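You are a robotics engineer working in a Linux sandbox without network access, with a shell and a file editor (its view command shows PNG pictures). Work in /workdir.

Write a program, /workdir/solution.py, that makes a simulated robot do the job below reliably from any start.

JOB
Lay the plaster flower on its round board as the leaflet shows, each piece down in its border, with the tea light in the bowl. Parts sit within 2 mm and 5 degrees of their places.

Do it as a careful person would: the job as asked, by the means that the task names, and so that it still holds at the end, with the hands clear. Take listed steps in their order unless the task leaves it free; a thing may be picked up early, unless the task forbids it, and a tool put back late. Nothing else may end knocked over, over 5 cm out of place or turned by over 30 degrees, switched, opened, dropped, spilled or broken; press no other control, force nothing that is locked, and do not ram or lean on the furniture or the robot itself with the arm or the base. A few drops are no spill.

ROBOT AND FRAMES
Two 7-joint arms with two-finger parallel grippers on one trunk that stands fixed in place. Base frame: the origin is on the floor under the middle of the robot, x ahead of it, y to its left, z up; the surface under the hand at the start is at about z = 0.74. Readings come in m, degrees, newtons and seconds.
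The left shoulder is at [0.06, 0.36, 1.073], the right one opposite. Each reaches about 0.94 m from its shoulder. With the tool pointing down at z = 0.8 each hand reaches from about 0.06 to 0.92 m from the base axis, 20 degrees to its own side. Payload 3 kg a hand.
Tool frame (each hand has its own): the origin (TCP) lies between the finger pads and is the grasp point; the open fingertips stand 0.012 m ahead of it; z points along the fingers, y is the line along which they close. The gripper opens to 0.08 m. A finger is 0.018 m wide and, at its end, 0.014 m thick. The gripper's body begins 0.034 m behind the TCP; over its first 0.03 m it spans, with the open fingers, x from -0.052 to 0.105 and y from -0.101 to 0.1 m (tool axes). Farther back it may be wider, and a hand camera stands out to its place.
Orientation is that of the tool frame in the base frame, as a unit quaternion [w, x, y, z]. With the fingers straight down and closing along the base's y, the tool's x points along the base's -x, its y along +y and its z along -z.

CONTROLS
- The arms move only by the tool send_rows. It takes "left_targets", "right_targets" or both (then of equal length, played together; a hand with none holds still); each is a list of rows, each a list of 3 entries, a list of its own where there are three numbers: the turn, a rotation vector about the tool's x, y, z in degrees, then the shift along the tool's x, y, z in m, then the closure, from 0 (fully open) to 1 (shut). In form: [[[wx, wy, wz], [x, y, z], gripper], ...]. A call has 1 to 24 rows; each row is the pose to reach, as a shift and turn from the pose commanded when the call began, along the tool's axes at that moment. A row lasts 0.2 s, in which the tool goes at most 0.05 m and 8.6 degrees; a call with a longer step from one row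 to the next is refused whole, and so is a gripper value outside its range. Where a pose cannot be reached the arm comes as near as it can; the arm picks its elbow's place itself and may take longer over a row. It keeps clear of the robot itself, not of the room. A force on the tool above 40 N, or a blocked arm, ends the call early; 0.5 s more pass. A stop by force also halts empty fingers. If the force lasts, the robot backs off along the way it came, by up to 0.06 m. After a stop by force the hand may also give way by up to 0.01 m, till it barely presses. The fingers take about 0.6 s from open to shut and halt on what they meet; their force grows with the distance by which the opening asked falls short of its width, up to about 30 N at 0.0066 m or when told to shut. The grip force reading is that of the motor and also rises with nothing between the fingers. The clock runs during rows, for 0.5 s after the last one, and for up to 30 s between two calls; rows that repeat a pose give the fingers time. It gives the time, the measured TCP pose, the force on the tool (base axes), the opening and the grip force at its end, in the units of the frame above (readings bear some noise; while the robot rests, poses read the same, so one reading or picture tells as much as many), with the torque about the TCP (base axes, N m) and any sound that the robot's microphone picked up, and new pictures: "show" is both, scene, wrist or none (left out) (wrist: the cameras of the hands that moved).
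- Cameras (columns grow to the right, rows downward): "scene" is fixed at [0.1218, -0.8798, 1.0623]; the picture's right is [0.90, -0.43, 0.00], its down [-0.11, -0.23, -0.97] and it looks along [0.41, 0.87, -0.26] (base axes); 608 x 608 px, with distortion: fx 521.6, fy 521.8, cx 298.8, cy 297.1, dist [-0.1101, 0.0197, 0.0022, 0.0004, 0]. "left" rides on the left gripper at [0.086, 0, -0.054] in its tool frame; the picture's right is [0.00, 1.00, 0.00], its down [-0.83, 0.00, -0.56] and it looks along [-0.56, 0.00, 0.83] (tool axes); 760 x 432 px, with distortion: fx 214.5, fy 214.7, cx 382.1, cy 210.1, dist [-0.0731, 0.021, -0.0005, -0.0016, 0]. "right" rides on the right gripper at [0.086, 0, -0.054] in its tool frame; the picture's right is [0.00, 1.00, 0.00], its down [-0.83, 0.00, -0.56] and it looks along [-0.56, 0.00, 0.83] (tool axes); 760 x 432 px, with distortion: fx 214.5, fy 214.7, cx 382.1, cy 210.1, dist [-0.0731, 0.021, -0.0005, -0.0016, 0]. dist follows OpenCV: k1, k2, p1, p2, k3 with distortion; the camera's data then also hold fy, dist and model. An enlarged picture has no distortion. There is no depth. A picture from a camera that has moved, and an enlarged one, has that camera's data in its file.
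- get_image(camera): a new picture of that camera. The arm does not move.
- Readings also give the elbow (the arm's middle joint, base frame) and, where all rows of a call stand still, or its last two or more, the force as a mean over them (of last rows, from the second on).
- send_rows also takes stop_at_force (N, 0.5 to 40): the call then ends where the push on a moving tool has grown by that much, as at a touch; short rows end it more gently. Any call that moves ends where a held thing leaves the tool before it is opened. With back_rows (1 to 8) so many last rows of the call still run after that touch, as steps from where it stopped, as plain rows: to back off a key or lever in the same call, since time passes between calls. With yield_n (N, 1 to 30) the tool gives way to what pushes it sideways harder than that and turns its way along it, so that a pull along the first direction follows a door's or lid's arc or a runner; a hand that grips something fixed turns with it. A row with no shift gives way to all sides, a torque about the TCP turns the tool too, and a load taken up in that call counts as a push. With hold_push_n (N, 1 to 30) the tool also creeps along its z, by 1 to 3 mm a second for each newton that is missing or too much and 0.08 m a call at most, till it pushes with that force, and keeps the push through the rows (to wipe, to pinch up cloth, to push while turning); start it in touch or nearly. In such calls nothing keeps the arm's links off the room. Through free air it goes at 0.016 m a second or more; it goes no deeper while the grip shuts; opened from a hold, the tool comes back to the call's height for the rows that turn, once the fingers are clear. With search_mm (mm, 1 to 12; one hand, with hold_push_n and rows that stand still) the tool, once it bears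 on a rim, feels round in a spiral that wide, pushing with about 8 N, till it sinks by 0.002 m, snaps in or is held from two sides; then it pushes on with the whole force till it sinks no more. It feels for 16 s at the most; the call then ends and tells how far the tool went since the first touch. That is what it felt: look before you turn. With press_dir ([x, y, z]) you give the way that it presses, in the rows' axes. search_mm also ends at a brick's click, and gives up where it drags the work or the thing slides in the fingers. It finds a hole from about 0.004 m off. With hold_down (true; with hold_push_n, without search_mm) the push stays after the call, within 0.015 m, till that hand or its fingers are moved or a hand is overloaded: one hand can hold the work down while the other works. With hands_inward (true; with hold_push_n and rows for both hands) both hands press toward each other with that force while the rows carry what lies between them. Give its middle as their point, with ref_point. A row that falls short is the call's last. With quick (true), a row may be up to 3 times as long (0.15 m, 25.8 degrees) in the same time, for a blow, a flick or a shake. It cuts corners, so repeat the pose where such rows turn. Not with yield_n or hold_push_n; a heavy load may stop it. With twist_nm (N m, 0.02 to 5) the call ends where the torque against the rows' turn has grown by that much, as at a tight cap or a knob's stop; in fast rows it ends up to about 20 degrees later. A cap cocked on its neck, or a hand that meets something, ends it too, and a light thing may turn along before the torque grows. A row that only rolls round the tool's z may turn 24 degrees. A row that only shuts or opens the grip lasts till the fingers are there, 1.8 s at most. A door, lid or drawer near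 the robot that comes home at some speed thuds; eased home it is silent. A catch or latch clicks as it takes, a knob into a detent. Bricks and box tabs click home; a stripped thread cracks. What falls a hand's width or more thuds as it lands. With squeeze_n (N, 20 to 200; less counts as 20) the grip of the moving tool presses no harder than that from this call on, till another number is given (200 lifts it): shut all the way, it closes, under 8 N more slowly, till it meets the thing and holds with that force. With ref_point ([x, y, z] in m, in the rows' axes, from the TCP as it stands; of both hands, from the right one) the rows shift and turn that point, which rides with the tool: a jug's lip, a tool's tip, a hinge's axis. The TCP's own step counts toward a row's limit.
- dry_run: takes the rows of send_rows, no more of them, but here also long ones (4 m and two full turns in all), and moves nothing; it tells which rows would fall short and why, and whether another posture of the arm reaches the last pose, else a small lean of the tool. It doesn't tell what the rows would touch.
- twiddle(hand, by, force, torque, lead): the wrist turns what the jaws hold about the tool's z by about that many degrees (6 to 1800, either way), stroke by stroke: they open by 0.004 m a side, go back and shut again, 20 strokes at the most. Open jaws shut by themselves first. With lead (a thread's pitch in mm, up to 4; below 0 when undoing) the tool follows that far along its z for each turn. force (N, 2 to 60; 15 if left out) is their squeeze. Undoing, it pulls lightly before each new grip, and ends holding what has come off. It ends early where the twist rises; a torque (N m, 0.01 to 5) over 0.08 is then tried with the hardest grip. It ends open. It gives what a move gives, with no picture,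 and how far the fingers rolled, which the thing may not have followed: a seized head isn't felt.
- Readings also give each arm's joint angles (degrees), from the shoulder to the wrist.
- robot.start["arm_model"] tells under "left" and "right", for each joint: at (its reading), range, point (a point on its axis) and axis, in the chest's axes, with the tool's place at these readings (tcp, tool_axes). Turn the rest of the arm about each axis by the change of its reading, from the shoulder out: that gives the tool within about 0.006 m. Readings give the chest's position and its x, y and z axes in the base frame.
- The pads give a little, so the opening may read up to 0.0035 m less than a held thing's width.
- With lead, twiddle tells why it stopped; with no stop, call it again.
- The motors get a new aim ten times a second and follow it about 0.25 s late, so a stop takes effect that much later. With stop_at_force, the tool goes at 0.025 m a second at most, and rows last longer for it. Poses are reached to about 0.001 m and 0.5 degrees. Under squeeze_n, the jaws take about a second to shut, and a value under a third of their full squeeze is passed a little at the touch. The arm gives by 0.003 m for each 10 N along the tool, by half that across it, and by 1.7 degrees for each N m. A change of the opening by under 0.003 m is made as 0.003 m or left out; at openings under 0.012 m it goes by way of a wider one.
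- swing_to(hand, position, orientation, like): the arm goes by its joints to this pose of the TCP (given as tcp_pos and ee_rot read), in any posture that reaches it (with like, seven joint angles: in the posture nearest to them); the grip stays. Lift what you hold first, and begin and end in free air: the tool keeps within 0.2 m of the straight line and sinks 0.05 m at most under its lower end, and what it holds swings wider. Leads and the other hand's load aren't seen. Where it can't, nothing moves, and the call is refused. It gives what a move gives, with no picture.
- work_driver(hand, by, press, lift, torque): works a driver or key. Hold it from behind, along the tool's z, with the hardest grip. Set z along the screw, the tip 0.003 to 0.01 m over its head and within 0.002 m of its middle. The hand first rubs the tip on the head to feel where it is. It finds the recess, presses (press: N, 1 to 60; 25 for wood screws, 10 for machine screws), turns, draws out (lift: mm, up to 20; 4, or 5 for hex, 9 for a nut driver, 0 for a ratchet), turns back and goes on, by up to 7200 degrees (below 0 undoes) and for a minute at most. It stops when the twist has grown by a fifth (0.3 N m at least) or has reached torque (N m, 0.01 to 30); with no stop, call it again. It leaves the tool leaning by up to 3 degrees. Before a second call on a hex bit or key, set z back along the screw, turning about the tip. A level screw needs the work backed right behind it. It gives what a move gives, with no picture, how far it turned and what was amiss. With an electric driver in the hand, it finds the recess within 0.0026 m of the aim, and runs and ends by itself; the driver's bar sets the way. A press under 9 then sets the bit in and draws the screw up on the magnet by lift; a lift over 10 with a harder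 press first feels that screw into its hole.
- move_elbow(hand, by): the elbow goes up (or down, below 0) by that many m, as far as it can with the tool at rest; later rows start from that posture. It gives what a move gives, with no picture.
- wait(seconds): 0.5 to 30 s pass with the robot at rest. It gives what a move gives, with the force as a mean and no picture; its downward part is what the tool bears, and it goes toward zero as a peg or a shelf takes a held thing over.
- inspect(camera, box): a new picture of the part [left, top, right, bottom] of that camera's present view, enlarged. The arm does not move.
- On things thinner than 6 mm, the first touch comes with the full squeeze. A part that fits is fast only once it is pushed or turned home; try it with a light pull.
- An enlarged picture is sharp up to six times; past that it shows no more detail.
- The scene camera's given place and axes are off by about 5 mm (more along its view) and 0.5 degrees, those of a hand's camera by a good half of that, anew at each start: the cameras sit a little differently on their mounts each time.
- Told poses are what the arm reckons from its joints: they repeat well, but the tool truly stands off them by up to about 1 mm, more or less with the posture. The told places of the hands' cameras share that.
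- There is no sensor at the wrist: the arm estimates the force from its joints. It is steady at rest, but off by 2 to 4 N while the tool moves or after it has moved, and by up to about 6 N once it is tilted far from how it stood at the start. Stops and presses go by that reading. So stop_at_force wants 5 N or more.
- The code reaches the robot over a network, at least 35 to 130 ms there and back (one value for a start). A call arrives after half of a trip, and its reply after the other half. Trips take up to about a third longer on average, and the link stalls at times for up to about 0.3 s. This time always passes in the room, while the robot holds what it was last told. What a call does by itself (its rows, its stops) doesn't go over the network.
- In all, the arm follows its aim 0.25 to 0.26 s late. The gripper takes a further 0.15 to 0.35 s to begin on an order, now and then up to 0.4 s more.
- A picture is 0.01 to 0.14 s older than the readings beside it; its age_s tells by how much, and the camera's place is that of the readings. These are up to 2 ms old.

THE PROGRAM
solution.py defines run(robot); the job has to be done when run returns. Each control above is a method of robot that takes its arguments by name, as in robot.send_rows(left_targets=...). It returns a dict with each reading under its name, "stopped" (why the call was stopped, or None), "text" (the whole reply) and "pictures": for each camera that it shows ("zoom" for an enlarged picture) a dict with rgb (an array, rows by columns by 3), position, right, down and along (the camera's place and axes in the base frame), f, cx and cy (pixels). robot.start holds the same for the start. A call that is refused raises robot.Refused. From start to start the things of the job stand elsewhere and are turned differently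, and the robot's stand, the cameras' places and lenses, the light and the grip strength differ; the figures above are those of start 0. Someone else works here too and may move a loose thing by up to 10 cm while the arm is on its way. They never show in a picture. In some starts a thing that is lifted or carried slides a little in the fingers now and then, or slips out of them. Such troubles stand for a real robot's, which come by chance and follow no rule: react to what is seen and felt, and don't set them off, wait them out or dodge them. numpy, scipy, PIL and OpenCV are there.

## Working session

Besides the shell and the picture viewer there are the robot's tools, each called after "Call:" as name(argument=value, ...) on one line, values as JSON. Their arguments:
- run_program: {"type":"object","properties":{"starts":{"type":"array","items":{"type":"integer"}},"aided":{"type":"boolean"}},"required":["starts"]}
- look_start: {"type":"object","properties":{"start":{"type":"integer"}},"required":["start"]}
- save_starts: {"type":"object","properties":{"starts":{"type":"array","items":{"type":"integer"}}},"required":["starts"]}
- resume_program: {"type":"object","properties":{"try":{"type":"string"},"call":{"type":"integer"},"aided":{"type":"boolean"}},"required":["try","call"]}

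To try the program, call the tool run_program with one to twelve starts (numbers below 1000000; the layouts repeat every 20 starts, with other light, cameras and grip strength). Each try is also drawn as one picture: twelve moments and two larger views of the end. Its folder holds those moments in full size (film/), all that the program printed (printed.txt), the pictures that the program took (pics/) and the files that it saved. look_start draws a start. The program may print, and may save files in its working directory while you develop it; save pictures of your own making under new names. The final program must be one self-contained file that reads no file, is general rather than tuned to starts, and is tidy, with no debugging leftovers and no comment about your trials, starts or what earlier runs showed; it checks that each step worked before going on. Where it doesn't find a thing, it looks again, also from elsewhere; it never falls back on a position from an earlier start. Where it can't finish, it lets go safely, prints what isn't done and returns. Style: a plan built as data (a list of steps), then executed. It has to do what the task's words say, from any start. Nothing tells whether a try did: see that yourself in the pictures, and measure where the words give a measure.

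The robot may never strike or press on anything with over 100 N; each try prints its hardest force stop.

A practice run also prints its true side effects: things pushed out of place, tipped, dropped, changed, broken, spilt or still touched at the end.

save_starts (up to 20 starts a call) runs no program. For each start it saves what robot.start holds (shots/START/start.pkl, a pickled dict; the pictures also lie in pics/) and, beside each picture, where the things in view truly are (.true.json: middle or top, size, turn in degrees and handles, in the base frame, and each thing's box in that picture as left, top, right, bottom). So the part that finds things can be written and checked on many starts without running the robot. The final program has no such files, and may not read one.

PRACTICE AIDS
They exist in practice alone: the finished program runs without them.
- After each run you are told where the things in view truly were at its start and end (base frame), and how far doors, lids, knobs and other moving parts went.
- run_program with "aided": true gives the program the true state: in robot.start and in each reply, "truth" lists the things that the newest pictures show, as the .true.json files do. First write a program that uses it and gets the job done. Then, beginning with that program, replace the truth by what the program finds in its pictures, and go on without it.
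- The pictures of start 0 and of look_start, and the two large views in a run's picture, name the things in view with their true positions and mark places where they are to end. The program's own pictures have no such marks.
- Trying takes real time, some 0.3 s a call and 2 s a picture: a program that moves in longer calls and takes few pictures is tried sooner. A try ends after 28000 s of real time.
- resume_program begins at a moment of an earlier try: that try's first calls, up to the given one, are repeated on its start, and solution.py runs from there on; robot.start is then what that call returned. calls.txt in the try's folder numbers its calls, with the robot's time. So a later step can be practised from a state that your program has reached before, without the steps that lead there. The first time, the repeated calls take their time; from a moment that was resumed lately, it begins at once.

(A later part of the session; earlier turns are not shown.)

View /workdir/my/m.png

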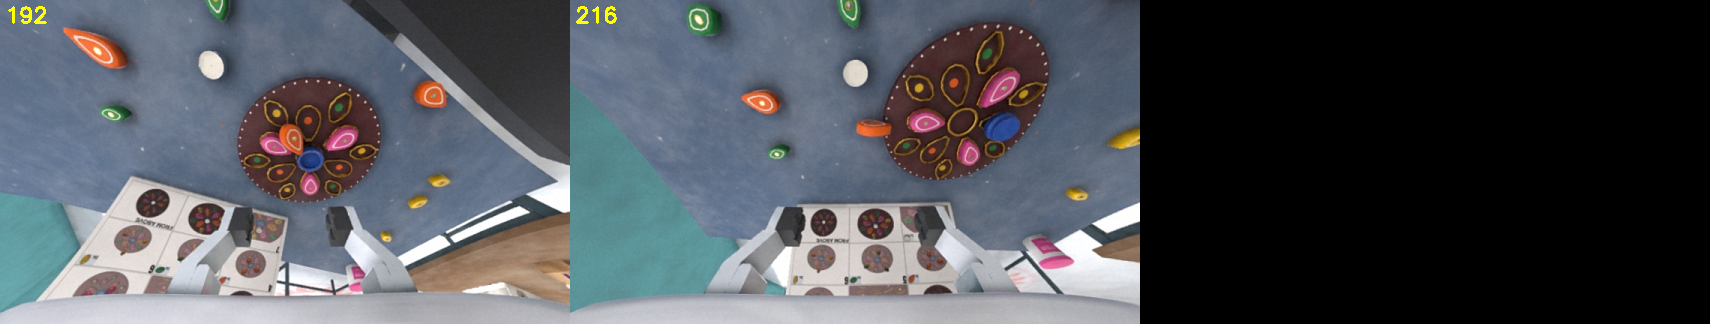

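```bash
cd /workdir; ls; wc -l src/*; cat build.sh; ls runs 2>/dev/null | tail -5
```

```text
build.sh
my
pics
runs
shots
solution.py
src
src_v1
src_v2
src_v3
start0
  218 src/a_head.py
  481 src/b_vision.py
  244 src/c_arm.py
  750 src/d_job.py
   85 src/z_dev.py
 1778 total
#!/bin/bash
cd /workdir/src; cat a_head.py b_vision.py c_arm.py d_job.py > ../solution.py
[ "$1" = final ] || cat z_dev.py >> ../solution.py
python3 -m py_compile ../solution.py && rm -rf ../__pycache__
019_start24
019_start27
019_start29
019_start31
019_start32
```

```bash
cd /workdir; cat src/a_head.py; cat src/c_arm.py
```

```text
"""Lay the plaster flower on its board in the leaflet's order, with the tea light in the bowl.

The hand cameras are calibrated on the dots of the board. Each piece is found, taken by its
upper half and carried over its border. There the piece and the board are measured with the same
camera, so that neither the camera's mount nor the arm's own error counts. The piece is then
lowered, let go and checked.

Lengths are in metres, angles in degrees, poses are 4 x 4 matrices in the base frame. A piece's
frame lies in the middle of its underside, the board's in the middle of its upper face.
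"""
from collections import Counter
from dataclasses import dataclass
from functools import partial
from itertools import compress, product

import cv2
import numpy as np
from scipy.ndimage import gaussian_filter1d
from scipy.optimize import differential_evolution, least_squares, linear_sum_assignment
from scipy.spatial.transform import Rotation


# ---------------------------------------------------------------- geometry

def pose(x=0.0, y=0.0, z=0.0, yaw=0.0):
    c, s = np.cos(np.radians(yaw)), np.sin(np.radians(yaw))
    return np.array([[c, -s, 0, x], [s, c, 0, y], [0, 0, 1, z], [0, 0, 0, 1.0]])


def twist(shift=(0, 0, 0), turn=(0, 0, 0)):
    """The pose made of a shift and a rotation vector."""
    result = pose(*shift)
    result[:3, :3] = Rotation.from_rotvec(turn, degrees=True).as_matrix()
    return result


def inverse(frame):
    return np.linalg.inv(frame)


def apply(frame, points):
    return points @ frame[:3, :3].T + frame[:3, 3]


def turn_of(frame):
    return Rotation.from_matrix(frame[:3, :3]).as_rotvec(degrees=True)


def yaw_of(frame):
    return np.degrees(np.arctan2(frame[1, 0], frame[0, 0]))


def tilt_of(frame):
    return np.degrees(np.arccos(np.clip(frame[2, 2], -1, 1)))


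def wrap(angle, period=360):
    return (angle + period / 2) % period - period / 2


def levelled(frame, z):
    return pose(frame[0, 3], frame[1, 3], z, yaw_of(frame))


def raised(frame, by):
    return pose(z=by) @ frame


def apart(first, second):
    """The level distance between two poses."""
    return np.linalg.norm(first[:2, 3] - second[:2, 3])


def at_height(points, z):
    return np.concatenate([points, np.full(points.shape[:-1] + (1,), z)], axis=-1)


def circle(radius, count, phase=0.0):
    angles = np.radians(phase + np.arange(count) * 360 / count)
    return radius * np.c_[np.cos(angles), np.sin(angles)]


def mirrored(half_mm):
    """A closed, anticlockwise outline from its upper half in millimetres."""
    half = np.array(half_mm) / 1000
    return np.r_[half, half[::-1] * [1, -1]]


def edge_normals(outline):
    edges = np.roll(outline, -1, axis=0) - outline
    return np.c_[edges[:, 1], -edges[:, 0]] / np.linalg.norm(edges, axis=1)[:, None]


def outside(outline, points):
    """How far points lie outside a convex outline; below zero within it."""
    normals = edge_normals(outline)
    return (points[..., :2] @ normals.T - (outline * normals).sum(1)).max(-1)


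def box_points(xs, ys, zs):
    return np.array(list(product(xs, ys, zs)), float)


def disc(radius):
    size = 2 * int(round(radius)) + 1
    return cv2.getStructuringElement(cv2.MORPH_ELLIPSE, (size, size))


# ---------------------------------------------------------------- the kit and the plan

TABLE_Z = 0.74
BOARD_RADIUS = 0.148
BOARD_Z = TABLE_Z + 0.012
BORDER_HEIGHT = 0.006
LEAFLET_WIDTH, LEAFLET_DEPTH, LEAFLET_HEIGHT, LEAFLET_LEAN = 0.42, 0.2, 0.265, 30


@dataclass(frozen=True, eq=False)
class Shape:
    outline: np.ndarray     # seen from above
    height: float
    mark: np.ndarray        # the middle of the line drawn on its top, or its rim's outer edge
    mark_width: object      # that line's or rim's width: per edge, or the same all round
    period: int             # the turn after which it looks the same; 0 if it is round
    widest_at: float        # where along its length the fingers take it
    tip_height: float       # how far over its underside the fingertips stay
    sinks: float            # how deep it sits in its seat
    squeeze: float = 200    # the hardest grip that it bears, in newtons

    def corners(self, at):
        return apply(at, np.r_[at_height(self.outline, 0), at_height(self.outline, self.height)])

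    def skin(self, at):
        """Points all over its side."""
        ends = np.roll(self.outline, -1, axis=0)
        rim = np.concatenate(np.linspace(self.outline, ends, 4, endpoint=False))
        return apply(at, np.concatenate([at_height(rim, z) for z in np.linspace(0, self.height, 7)]))

    def lowest(self, at):
        return self.corners(at)[:, 2].min()

    def turned_over(self, at):
        return at @ twist((0, 0, self.height), (180, 0, 0))


def plaster(half_mm, period, widest_at):
    """A plaster piece: its white line runs between 0.6 and 0.7 times its outline."""
    outline = mirrored(half_mm)
    widths = 0.1 * (outline * edge_normals(outline)).sum(1)
    return Shape(outline, 0.0181, 0.65 * outline, widths, period, widest_at, 0.008, BORDER_HEIGHT)


PETAL = plaster([(25.6, 4.1), (20.1, 12.1), (12.2, 17.1), (3, 19), (-8, 17.2), (-22, 11.5),
                 (-36, 3)], 360, 0.002)
LEAF = plaster([(23, 3), (12, 11.5), (0.01, 14.5), (-0.01, 14.5), (-12, 11.5), (-23, 3)], 180, 0.0)
BOWL = Shape(circle(0.027, 24), 0.022, circle(0.0235, 48), 0.001, 0, 0.0, 0.010, BORDER_HEIGHT)
CANDLE = Shape(circle(0.019, 24), 0.0174, circle(0.019, 48), 0.00055, 0, 0.0, 0.0102, 0.008,
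               squeeze=20)


@dataclass(frozen=True, eq=False)
class Kind:
    name: str
    shape: Shape
    hues: tuple             # None for a white thing
    saturation: float       # the least for a coloured thing, the most for a white one
    contrast: tuple         # the mix of red, green and blue in which its mark stands out bright


LAMP_BOWL = Kind("lamp bowl", BOWL, (205, 245), 0.5, (1, 1, -1.2))
PINK_PETAL = Kind("pink petal", PETAL, (305, 355), 0.28, (-0.5, 1, 0))
ORANGE_PETAL = Kind("orange petal", PETAL, (6, 31), 0.42, (-0.7, 0, 1))
GREEN_LEAF = Kind("green leaf", LEAF, (85, 165), 0.2, (1, -0.2, 0))
YELLOW_LEAF = Kind("yellow leaf", LEAF, (34, 62), 0.42, (-0.7, 0, 1))
TEA_LIGHT = Kind("tea light", CANDLE, None, 0.32, (1, 0, 0))
KINDS = (LAMP_BOWL, PINK_PETAL, ORANGE_PETAL, GREEN_LEAF, YELLOW_LEAF, TEA_LIGHT)


@dataclass(eq=False)
class Piece:
    kind: Kind
    pose: np.ndarray
    askew: bool = False     # it leans on something, or lies on its side or its face


@dataclass(frozen=True, eq=False)
class Place:
    kind: Kind
    seat: np.ndarray        # in the board's frame, or in the frame of the piece that it lies in
    within: object = None   # the place of that piece


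def ring_of(kind, radius, first):
    return [Place(kind, pose(yaw=first + turn) @ pose(x=radius)) for turn in (0, 120, 240)]


MIDDLE = Place(LAMP_BOWL, pose())

# The leaflet's steps 2 to 7; its step 1 is the bare board.
PLAN = [
    ("set the bowl in the middle", [MIDDLE]),
    ("lay the pink petals", ring_of(PINK_PETAL, 0.076, 30)),
    ("lay the orange petals", ring_of(ORANGE_PETAL, 0.076, 90)),
    ("lay the green leaves", ring_of(GREEN_LEAF, 0.110, 60)),
    ("lay the yellow leaves", ring_of(YELLOW_LEAF, 0.110, 0)),
    ("put the tea light in the bowl", [Place(TEA_LIGHT, pose(z=0.014), MIDDLE)]),
]
PLACES = [place for _, places in PLAN for place in places]

# The board has a coloured dot in each border, and white dots round its edge.
DOTTED = [place for place in PLACES if place.kind.shape.period]
COLOUR_DOTS = np.array([place.seat[:3, 3] for place in DOTTED])
WHITE_DOTS = at_height(circle(0.143, 48), 0)


class Trouble(Exception):
    """A move didn't work out; it may be tried anew."""


# ---------------------------------------------------------------- arms

# A hand's frame is its tool frame turned over: z points up the fingers, x away from the camera.
FLIP = np.diag([-1.0, 1.0, -1.0, 1.0])
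FULL_OPENING = 0.08
FINGERTIP = 0.012
WRIST_RISE, WRIST_OFFSET = 0.207, 0.088
SHORTEST_STRETCH, LONGEST_STRETCH = 0.228, 0.708
HAND_BULK = np.r_[
    box_points((-0.052, 0, 0.052), (-0.101, -0.05, 0, 0.05, 0.101), (0.034, 0.12)),
    box_points((-0.105, -0.08), (-0.025, 0.025), (0.034,)),
    box_points((-0.13,), (-0.03, 0.03), (0.06, 0.11)),
    np.concatenate([at_height(circle(0.07, 8), z) for z in (0.15, 0.22, 0.3)]),
]
RESTING_JOINTS = [-27, -23, 0, 145, 0, 72, -25]
PICTURE_CLEAR_ROWS = 0.62   # the share of a hand camera's picture above the fingers


def fingertips(opening):
    sides = [side * (opening / 2 + depth) for side in (-1, 1) for depth in (0, 0.007, 0.014)]
    return box_points((-0.009, 0, 0.009), sides, (-FINGERTIP,))


def camera_pose(picture):
    axes = np.c_[picture["right"], picture["down"], picture["along"]]
    result = pose(*picture["position"])
    result[:3, :3] = Rotation.from_matrix(axes).as_matrix()
    return result


class Arm:
    """One arm with its gripper and its camera."""

    def __init__(self, robot, name):
        self.robot, self.name = robot, name
        self.side = 1 if name == "left" else -1
        self.shoulder = (np.array(robot.start["chest position"])
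                         + robot.start["arm_model"][name]["point"][1])
        self.closure = 0.0
        self.note(robot.start)
        self.lens = robot.start["pictures"][name]
        self.mount = inverse(self.hand) @ camera_pose(self.lens)
        self.rest = pose(0.38, 0.52 * self.side, 1.04) @ twist(turn=(0, 15, 0))

    def note(self, reply):
        w, x, y, z = reply[self.name + "_ee_rot"]
        tool = pose(*reply[self.name + "_tcp_pos"])
        tool[:3, :3] = Rotation.from_quat([x, y, z, w]).as_matrix()
        self.hand = tool @ FLIP
        self.opening = reply[self.name + "_opening"]
        self.joints = list(reply[self.name + "_joint angles"])

    def holds(self):
        """Whether something keeps the shut fingers apart."""
        return self.opening > 0.012

    def wound_up(self):
        """Whether the shoulder or the forearm has turned so far that it may soon reach a stop."""
        swing, lift, upper_arm, _, forearm, _, _ = self.joints
        return max(abs(swing), abs(upper_arm)) > 80 or lift < -50 or abs(forearm) > 110

    # -- what the arm can do

    def polar(self, hand):
        """Radius and bearing from the shoulder, height, and the wrist's roll off its mid range."""
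        x, y = hand[:2, 3] - self.shoulder[:2]
        bearing = np.degrees(np.arctan2(y, x))
        roll = wrap(yaw_of(hand) - bearing + 45 * self.side)
        return np.array([np.hypot(x, y), bearing, hand[2, 3], roll])

    def yaw_for(self, spot, roll):
        """The yaw of a hand that is over a spot with its wrist rolled so."""
        return self.polar(spot)[1] + roll - 45 * self.side

    def stretch(self, hand):
        """The distance from the shoulder to the wrist."""
        span = apply(hand, np.array([0, 0, WRIST_RISE])) - self.shoulder
        along = span @ hand[:3, 2]
        return np.hypot(along, np.sqrt(span @ span - along ** 2) - WRIST_OFFSET)

    def strain(self, hand, slack=0.0):
        """The cost of having the hand at a pose and just over it; infinite beyond the arm's limits."""
        stretch, roll = self.stretch(hand), self.polar(hand)[3]
        if stretch > LONGEST_STRETCH + slack or abs(roll) > 152 + 1000 * slack:
            return np.inf
        return (3000 * max(0, stretch - 0.68) ** 2 + 0.04 * max(0, abs(roll) - 115)
                + 150 * max(0, SHORTEST_STRETCH - self.stretch(raised(hand, 0.045)))
                + 6 * max(0, -self.side * hand[1, 3] - 0.1))

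    def between(self, start, goal, shares):
        """Poses on the way from one to another, round the shoulder and within the wrist's range."""
        first, last = self.polar(start), self.polar(goal)
        leans = [turn_of(pose(yaw=-yaw_of(hand)) @ hand) for hand in (start, goal)]
        poses = []
        for share in shares:
            radius, bearing, z, roll = first + share * (last - first)
            x, y = self.shoulder[:2] + circle(radius, 1, bearing)[0]
            lean = twist(turn=leans[0] + share * (leans[1] - leans[0]))
            poses.append(pose(x, y, z, roll + bearing - 45 * self.side) @ lean)
        return poses

    def rows(self, poses):
        rows, before = [], np.zeros(3)
        for hand in poses:
            change = FLIP @ inverse(self.hand) @ hand @ FLIP
            turn = turn_of(change)
            if np.linalg.norm(turn - before) > 180:
                turn *= 1 - 360 / np.linalg.norm(turn)
            rows.append([turn.tolist(), change[:3, 3].tolist(), self.closure])
            before = turn
        return rows

    def can_follow(self, goals):
        """Whether the robot's own dry run gets through these poses."""
        poses = []
        for start, goal in zip([self.hand] + goals, goals):
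            count = 3 if apart(start, goal) > 0.01 or abs(yaw_of(inverse(start) @ goal)) > 5 else 1
            poses += self.between(start, goal, np.arange(1, count + 1) / count)
        try:
            reply = self.robot.dry_run(**{self.name + "_targets": self.rows(poses)})
        except self.robot.Refused:
            return False
        return f"{self.name} hand would fall short" not in reply

    # -- moving

    def send(self, poses, **options):
        try:
            reply = self.robot.send_rows(**{self.name + "_targets": self.rows(poses)}, **options)
        except self.robot.Refused as refusal:
            raise Trouble(f"the {self.name} arm refused a move: {refusal}") from refusal
        self.note(reply)
        return reply["stopped"]

    def way(self, start, goal, pace):
        """Poses a row apart that ease from one pose to another."""
        probe = self.between(start, goal, np.linspace(0, 1, 9))
        steps = [inverse(one) @ other for one, other in zip(probe, probe[1:])]
        rows = 8 * max(max(np.linalg.norm(step[:3, 3]) / pace, np.linalg.norm(turn_of(step)) / 7.5)
                       for step in steps)
        speeds = np.r_[0.3, 0.7, np.ones(max(0, int(np.ceil(rows - 2)))), 0.7, 0.3]
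        return self.between(start, goal, np.cumsum(speeds) / speeds.sum())

    def follow(self, poses):
        """Goes through poses a row apart and comes to rest; returns whether it got to the last."""
        for first in range(0, len(poses), 22):
            part = poses[first:first + 22]
            stopped = self.send(part + part[-1:] * 2)
            if stopped:
                raise Trouble(f"the {self.name} arm was stopped: {stopped}")
            miss = inverse(part[-1]) @ self.hand
            if np.linalg.norm(miss[:3, 3]) > 0.005 or np.linalg.norm(turn_of(miss)) > 3:
                return False
        return True

    def move(self, *goals, pace=0.04):
        """Goes through poses in free air; where it falls short, it goes back the way it came."""
        poses = [hand for start, goal in zip((self.hand,) + goals, goals)
                 for hand in self.way(start, goal, pace)]
        if not self.follow(poses):
            nearest = np.argmin([np.linalg.norm(hand - self.hand) for hand in poses])
            back = poses[max(nearest - 2, 0)::-1]
            self.follow(self.way(self.hand, back[0], pace) + back)
            raise Trouble(f"the {self.name} arm fell short")

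    def unwind(self):
        """Takes up an easy posture at the resting pose."""
        x, y, z, w = Rotation.from_matrix((self.rest @ FLIP)[:3, :3]).as_quat().tolist()
        try:
            self.note(self.robot.swing_to(hand=self.name, position=self.rest[:3, 3].tolist(),
                                          orientation=[w, x, y, z], like=RESTING_JOINTS))
        except self.robot.Refused as refusal:
            print(f"the {self.name} arm keeps its posture: {refusal}")

    def lower(self, goal, pace):
        """Feels its way to a pose just below; returns the height that is left where it touched."""
        count = int(np.ceil(np.linalg.norm(goal[:3, 3] - self.hand[:3, 3]) / pace))
        count = min(max(count, 1), 22)
        self.send(self.between(self.hand, goal, np.arange(1, count + 1) / count) + [goal],
                  stop_at_force=7)
        return self.hand[2, 3] - goal[2, 3]

    def open_to(self, opening):
        self.closure = float(np.clip(1 - opening / FULL_OPENING, 0, 1))
        self.send([self.hand] * 3)

    def shut_on(self, shape):
        self.closure = 1.0
        self.send([self.hand] * 3, squeeze_n=shape.squeeze)

    # -- looking

    def look(self):
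        """The camera's whole view, without the part that the gripper takes up."""
        picture = dict(self.robot.get_image(camera=self.name)["pictures"][self.name])
        picture["rgb"] = picture["rgb"][:int(PICTURE_CLEAR_ROWS * len(picture["rgb"]))]
        return View(picture, self.hand @ self.mount)

    def look_at(self, middle, radius):
        """An enlarged view of a level disc, or of as much of it as the camera has before it."""
        camera = self.hand @ self.mount
        height, width = self.lens["rgb"].shape[:2]
        rim = apply(middle, at_height(circle(radius, 48), 0))
        pixels = lens_pixels(self.lens, apply(inverse(camera), rim))
        limit = [width, 0.8 * height]
        low, high = np.clip(pixels.min(0), 0, limit), np.clip(pixels.max(0), 0, limit)
        centre = (low + high) / 2
        half = np.maximum((high - low) / 2, [width / 12, height / 12])
        box = np.r_[np.maximum(centre - half, 0), np.minimum(centre + half, [width, height])]
        reply = self.robot.inspect(camera=self.name, box=[int(round(edge)) for edge in box])
        return View(reply["pictures"]["zoom"], camera)

    def look_for(self, kind, guess, reach, least=0.7):
        """The pose of a piece near a guess, or None, and the view in which it was sought."""
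        view = self.look_at(guess @ pose(z=kind.shape.height), reach + 0.028)
        return fit_piece(view, kind, guess, reach, least, self.at_pads), view

    def at_pads(self, points):
        """Which points lie where the finger pads hide them."""
        x, y, z = abs(apply(inverse(self.hand), points)).T
        return (x < 0.009) & (abs(y - self.opening / 2) < 0.002) & (z < FINGERTIP)

    def calibrate(self, sightings, board):
        """Corrects the camera's mount by views of the board from several sides.

        Returns the board's pose, or None if the views don't agree.
        """
        def unpack(x):
            return (self.mount @ twist(x[:3] / 1000, x[3:6]),
                    levelled(board @ pose(x[6] / 1000, x[7] / 1000, 0, x[8]), BOARD_Z))

        def misfits(x):
            mount, plate = unpack(x)
            return np.concatenate([ray_misfit(hand @ mount, plate, dots, rays)
                                   for hand, dots, rays in sightings])

        x = least_squares(lambda x: np.r_[misfits(x) / 0.003, x[:6] / [3, 3, 3, 0.4, 0.4, 0.4]],
                          np.zeros(9)).x
        if np.sqrt(np.mean(misfits(x) ** 2)) > 0.004:
            return None
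        self.mount, board = unpack(x)
        return board
```

```bash
cd /workdir; sed -n 1,400p src/d_job.py
```

```text
# ---------------------------------------------------------------- the job

CARRY_Z = 0.785         # the underside of a carried piece passes over all that lies on the board
FINGER_GAP = 0.006      # between an open finger and its piece
ENTRY_GAP = 0.004       # between a piece and its border at the last look
MOST_TILT = 7           # of a piece that counts as lying flat
STEEP_LEANS = (0, 12, -12, 25, -25, 37, 48)
TRIES_PER_PIECE = 6
MOST_REPEATS = 7        # of one and the same trouble within a step


@dataclass(eq=False)
class Move:
    """One way to carry a piece: to its place, or else to a spot where it is taken anew."""
    cost: float
    arm: Arm
    piece: Piece
    grip: np.ndarray        # the hand's pose in the piece's frame
    width: float            # of the piece between the fingers
    target: np.ndarray      # the piece's pose at the end
    place: Place = None

    def over(self, at):
        """The hand's pose when it holds the piece straight over a pose, at the height for carrying."""
        return raised(at @ self.grip, max(CARRY_Z - self.piece.kind.shape.lowest(at), 0.028))


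@dataclass
class Step:
    name: str
    action: object
    tries: int
    done: object = None     # the test of its effect; None if one untroubled action is all it takes


def grips(shape, for_seat):
    """Ways to hold a shape, as cost, hand pose and width.

    To go into its seat, a piece is held across its width and by its upper part. Leaning the hand
    gains reach; a lean below zero lowers the camera and so flattens its view.
    """
    if for_seat:
        leans, heights = (0, 8, -8, 15, 22), [shape.tip_height]
    else:
        leans, heights = (0, 10, -10, 20, -20, 30), [shape.height - 0.011, shape.height - 0.006]
    yaws = range(0, 360, 30 if not shape.period else 180 if for_seat else 90)
    for yaw, lean, height in product(yaws, leans, heights):
        endways = bool(shape.period) and yaw % 180 != 0
        length = shape.outline[:, 0]
        x = (length.min() + length.max()) / 2 if endways else shape.widest_at
        z = height + FINGERTIP * np.cos(np.radians(lean)) + 0.009 * np.sin(np.radians(abs(lean)))
        cost = max(0.12 * lean, -0.2 * lean) + endways + 400 * (height - heights[0])
        grip = pose(x, 0, z, yaw) @ twist((0.004 * np.sin(np.radians(lean)), 0, 0), (0, lean, 0))
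        yield cost, grip, np.ptp(shape.outline[:, 0 if endways else 1])


def any_grips(shape, at):
    """Like grips, for a piece that may lie anyhow: the pads meet it where it is widest."""
    skin = shape.skin(at)
    slope = np.degrees(np.arctan2(at[1, 2], at[0, 2]))
    for yaw in slope + np.arange(0, 360, 15):
        across = apply(pose(yaw=-yaw), skin)[:, 1]
        width = np.ptp(across)
        if width > FULL_OPENING - 2 * FINGER_GAP:
            continue
        flanks = [across < across.min() + 0.001, across > across.max() - 0.001]
        middle = np.mean([skin[flank].mean(0) for flank in flanks], axis=0)
        for lean, back in product(STEEP_LEANS, (0.004, 0.008, 0.012, 0.016, 0.02)):
            hand = pose(*middle, yaw) @ twist(turn=(0, lean, 0)) @ pose(z=back)
            local = apply(inverse(hand), skin)[:, ::2]
            on_pads = (abs(local[:, 0]) < 0.008) & (local[:, 1] > 0.003 - FINGERTIP)
            touched = [local[flank & on_pads] for flank in flanks]
            if all(map(len, touched)):
                skew = np.linalg.norm(touched[0].mean(0) - touched[1].mean(0)) / width
                yield 12 * skew + 20 * width + 120 * back + 0.03 * abs(lean), inverse(at) @ hand, width


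def stances(shape, grip):
    """Ways to let a held piece go on the table, as cost and hand pose over the origin, best first.

    A piece settles flat from well below the slant at which it balances on its edge. One that lay
    on its face has to get onto its side first.
    """
    found = []
    for lean in STEEP_LEANS:
        hand = twist(turn=(0, lean, 0))
        piece = hand @ inverse(grip)
        slant = tilt_of(piece)
        low_edge = (shape.outline @ -piece[2, :2]).max() / (np.linalg.norm(piece[2, :2]) + 1e-9)
        balance = np.degrees(np.arctan2(low_edge, shape.height / 2))
        cost = 0.06 * slant + 4 * (slant > max(balance - 17, 10)) + 8 * (slant > 173 - balance)
        to_touch = -shape.lowest(piece)
        height = max(to_touch, 0.002 - apply(hand, fingertips(0))[:, 2].min())
        found.append((cost + 0.02 * abs(lean) + 300 * (height - to_touch), raised(hand, height)))
    return sorted(found, key=lambda stance: stance[0])


def varied(moves, each):
    """The first few of some moves for each arm and each lean of the hand at their start."""
    taken = Counter()
    for move in moves:
        sort = move.arm, round(tilt_of(move.piece.pose @ move.grip))
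        taken[sort] += 1
        if taken[sort] <= each:
            yield move


class Job:
    """What is known of the table, and the actions that change it."""

    def __init__(self, robot):
        self.arms = [Arm(robot, "left"), Arm(robot, "right")]
        self.board = None
        self.leaflet = None
        self.tubs = []          # where something tall stands
        self.loose = []
        self.laid = {}          # each filled place, with its piece's pose in the board's frame
        self.known_table = []   # points that are surely on the table
        self.last_seen = None   # where a piece went missing
        self.holding = None     # the move whose piece is in a hand

    # -- the room that there is

    def lying(self):
        return self.loose + [Piece(place.kind, self.board @ at) for place, at in self.laid.items()]

    def headroom(self, points, but=None, margin=0.001):
        """How far the lowest of some points is over what lies beneath it."""
        floor = np.full(len(points), TABLE_Z)
        over_board = np.linalg.norm(points[:, :2] - self.board[:2, 3], axis=1) < BOARD_RADIUS + margin
        floor[over_board] = BOARD_Z + BORDER_HEIGHT
        middle = points[:, :2].mean(0)
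        for piece in self.lying():
            if piece is not but and np.linalg.norm(piece.pose[:2, 3] - middle) < 0.18:
                shape = piece.kind.shape
                over = outside(shape.outline, apply(inverse(piece.pose), points)) < margin
                floor[over] = np.maximum(floor[over], piece.pose[2, 3] + shape.height)
        return (points[:, 2] - floor).min()

    def off_leaflet(self, points):
        x, y, z = np.moveaxis(apply(inverse(self.leaflet), points), -1, 0)
        lean = np.radians(LEAFLET_LEAN)
        return np.maximum.reduce([abs(y) - LEAFLET_WIDTH / 2, z * np.sin(lean) - x * np.cos(lean),
                                  x - LEAFLET_DEPTH, z - LEAFLET_HEIGHT])

    def leeway(self, hand):
        """How far a hand is from the leaflet and the plaster tub."""
        points = apply(hand, HAND_BULK)
        gaps = [np.maximum(np.linalg.norm(points[:, :2] - tub, axis=1) - 0.06,
                           points[:, 2] - TABLE_Z - 0.14).min() for tub in self.tubs]
        if self.leaflet is not None:
            gaps.append(self.off_leaflet(points).min())
        return min(gaps, default=1.0)

    def effort(self, arm, hand, width, piece=None, slack=0.0):
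        """The cost of taking or leaving a piece with the hand there; infinite if it can't be."""
        cost = arm.strain(hand, slack)
        if cost == np.inf:
            return cost
        leeway = self.leeway(hand)
        if (leeway < 0.012 - slack
                or self.headroom(apply(hand, HAND_BULK), piece, 0.03) < 0.006 - slack
                or self.headroom(apply(hand, fingertips(width + FINGER_GAP)), piece) < 0.001 - slack / 2):
            return np.inf
        return cost + 50 * max(0, 0.04 - leeway) + 2 * self.cramped(hand, width, piece)

    def cramped(self, hand, width, piece):
        """Whether the fingers have to open less wide than usual."""
        return self.headroom(apply(hand, fingertips(width + 2 * FINGER_GAP)), piece, 0.002) < 0.001

    def route(self, arm, start, goal):
        """Poses to go through, the goal last, that keep off all tall things; None if none do."""
        least = min(0.012, self.leeway(start) - 0.001)
        middle = arm.between(start, goal, [0.5])[0]
        backs = [[]] + [[pose(x=-back) @ middle] for back in (0.05, 0.1)]
        backs += [[pose(x=-back) @ start, pose(x=-back) @ goal] for back in (0.05, 0.1, 0.15)]
        for stops in backs:
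            legs = zip([start] + stops, stops + [goal])
            if all(self.leeway(hand) > least for one, other in legs
                   for hand in arm.between(one, other, np.linspace(0, 1, 25))):
                return stops + [goal]
        return None

    def travel(self, arm, goal, pace=0.04):
        stops = self.route(arm, arm.hand, goal)
        if stops is None:
            raise Trouble(f"no free way for the {arm.name} hand")
        arm.move(*stops, pace=pace)

    def rise(self, arm, z=CARRY_Z + 0.02):
        if z - arm.hand[2, 3] > 0.002:
            arm.move(raised(arm.hand, z - arm.hand[2, 3]), pace=0.015)

    def park(self, arm):
        """Brings an arm to rest, and into an easy posture if it has wound itself up."""
        was_wound_up = arm.wound_up()
        try:
            if np.linalg.norm(arm.hand[:3, 3] - arm.rest[:3, 3]) > 0.01:
                self.rise(arm)
                self.travel(arm, arm.rest)
        except Trouble:
            if not arm.wound_up():
                raise
            arm.follow(arm.way(arm.hand, raised(arm.hand, 0.08), 0.015))
        if was_wound_up or arm.wound_up():
            arm.unwind()

    def ease_arms(self):
        for arm in filter(Arm.wound_up, self.arms):
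            self.park(arm)

    def make_room_for(self, arm):
        for other in self.arms:
            if other is not arm:
                self.park(other)

    # -- looking round

    def facing(self, arm, spot, back, z, turn=0):
        """A hand pose that stands back from a spot and has it before the camera."""
        hand = pose(*spot[:2, 3], z, arm.polar(spot)[1] + turn) @ pose(x=-back)
        radius, bearing = arm.polar(hand)[:2]
        hand[:2, 3] += circle(np.clip(radius, 0.33, 0.72) - radius, 1, bearing)[0]
        return hand

    def viewpoints(self, near=None):
        """Moves the hands from one viewpoint to the next and yields the arm that looks."""
        arms, posts = list(self.arms), []
        if near is not None:
            arms.sort(key=lambda arm: arm.polar(near)[0] * 0.5 + apart(arm.hand, near))
            posts.append((arms[0], self.facing(arms[0], near, 0.03, 0.98)))
        for x, y, z, lean in ((0.38, 0.52, 1.04, 15), (0.58, 0.36, 1.06, 0), (0.4, 0.12, 1.04, 15),
                              (0.68, 0.5, 1.06, 0), (0.55, 0.1, 1.06, 0), (0.5, 0.62, 0.98, 0)):
            posts += [(arm, pose(x, y * arm.side, z) @ twist(turn=(0, lean, 0))) for arm in arms]
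        for arm, post in posts:
            try:
                if arm.side * post[1, 3] < 0.3:
                    self.make_room_for(arm)
                self.rise(arm)
                self.travel(arm, post)
            except Trouble as trouble:
                print(f"a viewpoint is left out: {trouble}")
                continue
            yield arm

    def sight_board(self, arm):
        """Seeks the board anew from where an arm is; returns what fit_board does."""
        rough = spot_board(arm.look(), pose(0.55, 0, BOARD_Z), 0.6)
        found = None if rough is None else search_board(arm.look_at(rough, 0.165), rough)
        if found and self.board is not None:
            # The pattern repeats every third of a turn: keep the places' names as they were.
            turn = yaw_of(found[0]) - yaw_of(self.board)
            back = pose(yaw=wrap(turn, 120) - turn)
            found = (found[0] @ back, apply(inverse(back), found[1]), found[2])
        return found

    def find_board(self):
        for arm in self.viewpoints(self.board):
            found = self.sight_board(arm)
            if found:
                self.board = levelled(found[0], BOARD_Z)
                return
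        raise Trouble("the board isn't to be seen")

    def see_board(self, arm):
        """The board's pose as an arm's camera has it now, with its dots and their sight lines."""
        found = fit_board(arm.look_at(self.board, 0.152), self.board)
        if not found or apart(found[0], self.board) > 0.004 or abs(yaw_of(inverse(self.board) @ found[0])) > 1.5:
            found = self.sight_board(arm)
        if found:
            self.board = levelled(found[0], BOARD_Z)
        return found

    def need_board(self, arm):
        """Like see_board; but if the board doesn't show, the hands are freed to look for it."""
        found = self.see_board(arm)
        if not found:
            self.recover()
            self.find_board()
            raise Trouble("the board isn't where it was")
        return found

    def calibrate(self, arm):
        self.make_room_for(arm)
        sightings = []
        for turn in (55, -20, -95):
            self.travel(arm, self.facing(arm, self.board, 0.05, 0.91, turn * arm.side))
            sightings.append((arm.hand, *self.need_board(arm)[1:]))
        board = arm.calibrate(sightings, self.board)
        if board is None:
            raise Trouble(f"the {arm.name} camera's views of the board disagree")
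        self.board = board

    def find_leaflet(self):
        views = []
        for arm in self.viewpoints():
            views.append(arm.look())
            if len(views) >= 4:
                self.leaflet = find_leaflet(views, self.board)
                if self.leaflet is not None:
                    return
        raise Trouble("the leaflet isn't to be seen")

    def missing(self, kind):
        wanted = sum(place.kind is kind for place in PLACES)
        return wanted - sum(piece.kind is kind for piece in self.lying())

    def is_new(self, kind, at):
        return all(np.linalg.norm(at[:3, 3] - piece.pose[:3, 3]) > 0.012
                   for piece in self.lying() if piece.kind is kind)

    def behind_leaflet(self, view, spot):
        sight = np.linspace(view.camera[:3, 3], spot[:3, 3], 120)
        return self.off_leaflet(sight).min() < 0

    def see_flat(self, arm, kind, guess, reach):
        """The pose of a piece that lies flat near a guess; None if none does.

        If it is too low to lie on anything else, it is taken to lie on the table.
        """
        found, view = arm.look_for(kind, guess, reach)
        if found is None or tilt_of(found) > MOST_TILT:
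            return None
        top = found @ pose(z=kind.shape.height)
        level = levelled(top, top[2, 3] - kind.shape.height)
        height = level[2, 3] - TABLE_Z
        if height > 0.002 + 0.008 * view.distance(found):
            return level
        return view.slid(level, kind.shape, -height)

    def scan(self, arm):
        """Adds the flat pieces that show from where an arm is and aren't known yet.

        Returns the patches of a missing kind's colour that are no such piece, as kind and spot.
        """
        view, patches = arm.look(), []
        self.tubs += [tub[:2, 3] for tub in spot_tubs(view)
                      if not self.behind_leaflet(view, tub) and apart(tub, self.board) > 0.35]
        for kind in filter(self.missing, KINDS):
            known = [piece.pose for piece in self.lying() if piece.kind is kind]
            for spot in sorted(spot_pieces(view, kind, known), key=view.distance):
                if not self.missing(kind) or view.distance(spot) > 0.62 or self.behind_leaflet(view, spot):
                    continue
                found = self.see_flat(arm, kind, spot, 0.028)
                if found is not None and self.is_new(kind, found):
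                    self.loose.append(Piece(kind, found))
                    self.known_table.append(found[:2, 3])
                else:
                    patches.append((kind, spot))
        return patches

    def off_known_table(self, points):
        table = np.r_[np.reshape(self.known_table, (-1, 2)), self.board[:2, 3] + circle(BOARD_RADIUS, 12)]
        return outside(cv2.convexHull(table.astype(np.float32))[:, 0], points)

    def look_round(self, spot):
        """Close views of a spot from as many sides as the nearer arm gets to."""
        arm = min(self.arms, key=lambda arm: arm.polar(spot)[0])
        self.make_room_for(arm)
        self.ease_arms()
        views = []
        for turn in (75, 10, -55, -120):
            post = self.facing(arm, spot, 0.07, 0.87, turn * arm.side)
            stops = self.route(arm, arm.hand, post)
            if stops and arm.strain(post) < np.inf and arm.can_follow(stops):
                arm.move(*stops)
                views.append(arm.look_at(raised(spot, 0.02), 0.07))
        return views

    def examine(self, kind, spot):
        """Adds the piece at a spot, however it lies, if there is one that rests on something."""
        views = self.look_round(spot)
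        found = fit_askew(views, kind, spot, self.lying()) if len(views) > 1 else None
        if found is None or self.headroom(kind.shape.skin(found), margin=0.004) > 0.006:
            return
        if tilt_of(found) > MOST_TILT:
            print(f"one {kind.name} lies askew")
            self.loose.append(Piece(kind, found, askew=True))
        elif self.is_new(kind, found):
            self.loose.append(Piece(kind, levelled(found, max(found[2, 3], TABLE_Z))))

    def find_pieces(self, kinds):
        """Looks round until no piece of these kinds is missing, or there is no viewpoint left.

        Once pieces have been handled, one may also have fallen so that it lies askew.
        """
        if not any(map(self.missing, kinds)):
            return
        examined = []
        for arm in self.viewpoints(self.last_seen):
            patches = self.scan(arm)
            if self.last_seen is not None:
                for kind, spot in sorted(patches, key=lambda patch: apart(patch[1], self.last_seen)):
                    if (kind in kinds and self.missing(kind) and self.off_known_table(spot[:2, 3]) < 0.13
                            and all(apart(spot, other) > 0.03 for other in examined)):
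                        examined.append(spot)
                        self.examine(kind, spot)
            if not any(map(self.missing, kinds)):
                return
```

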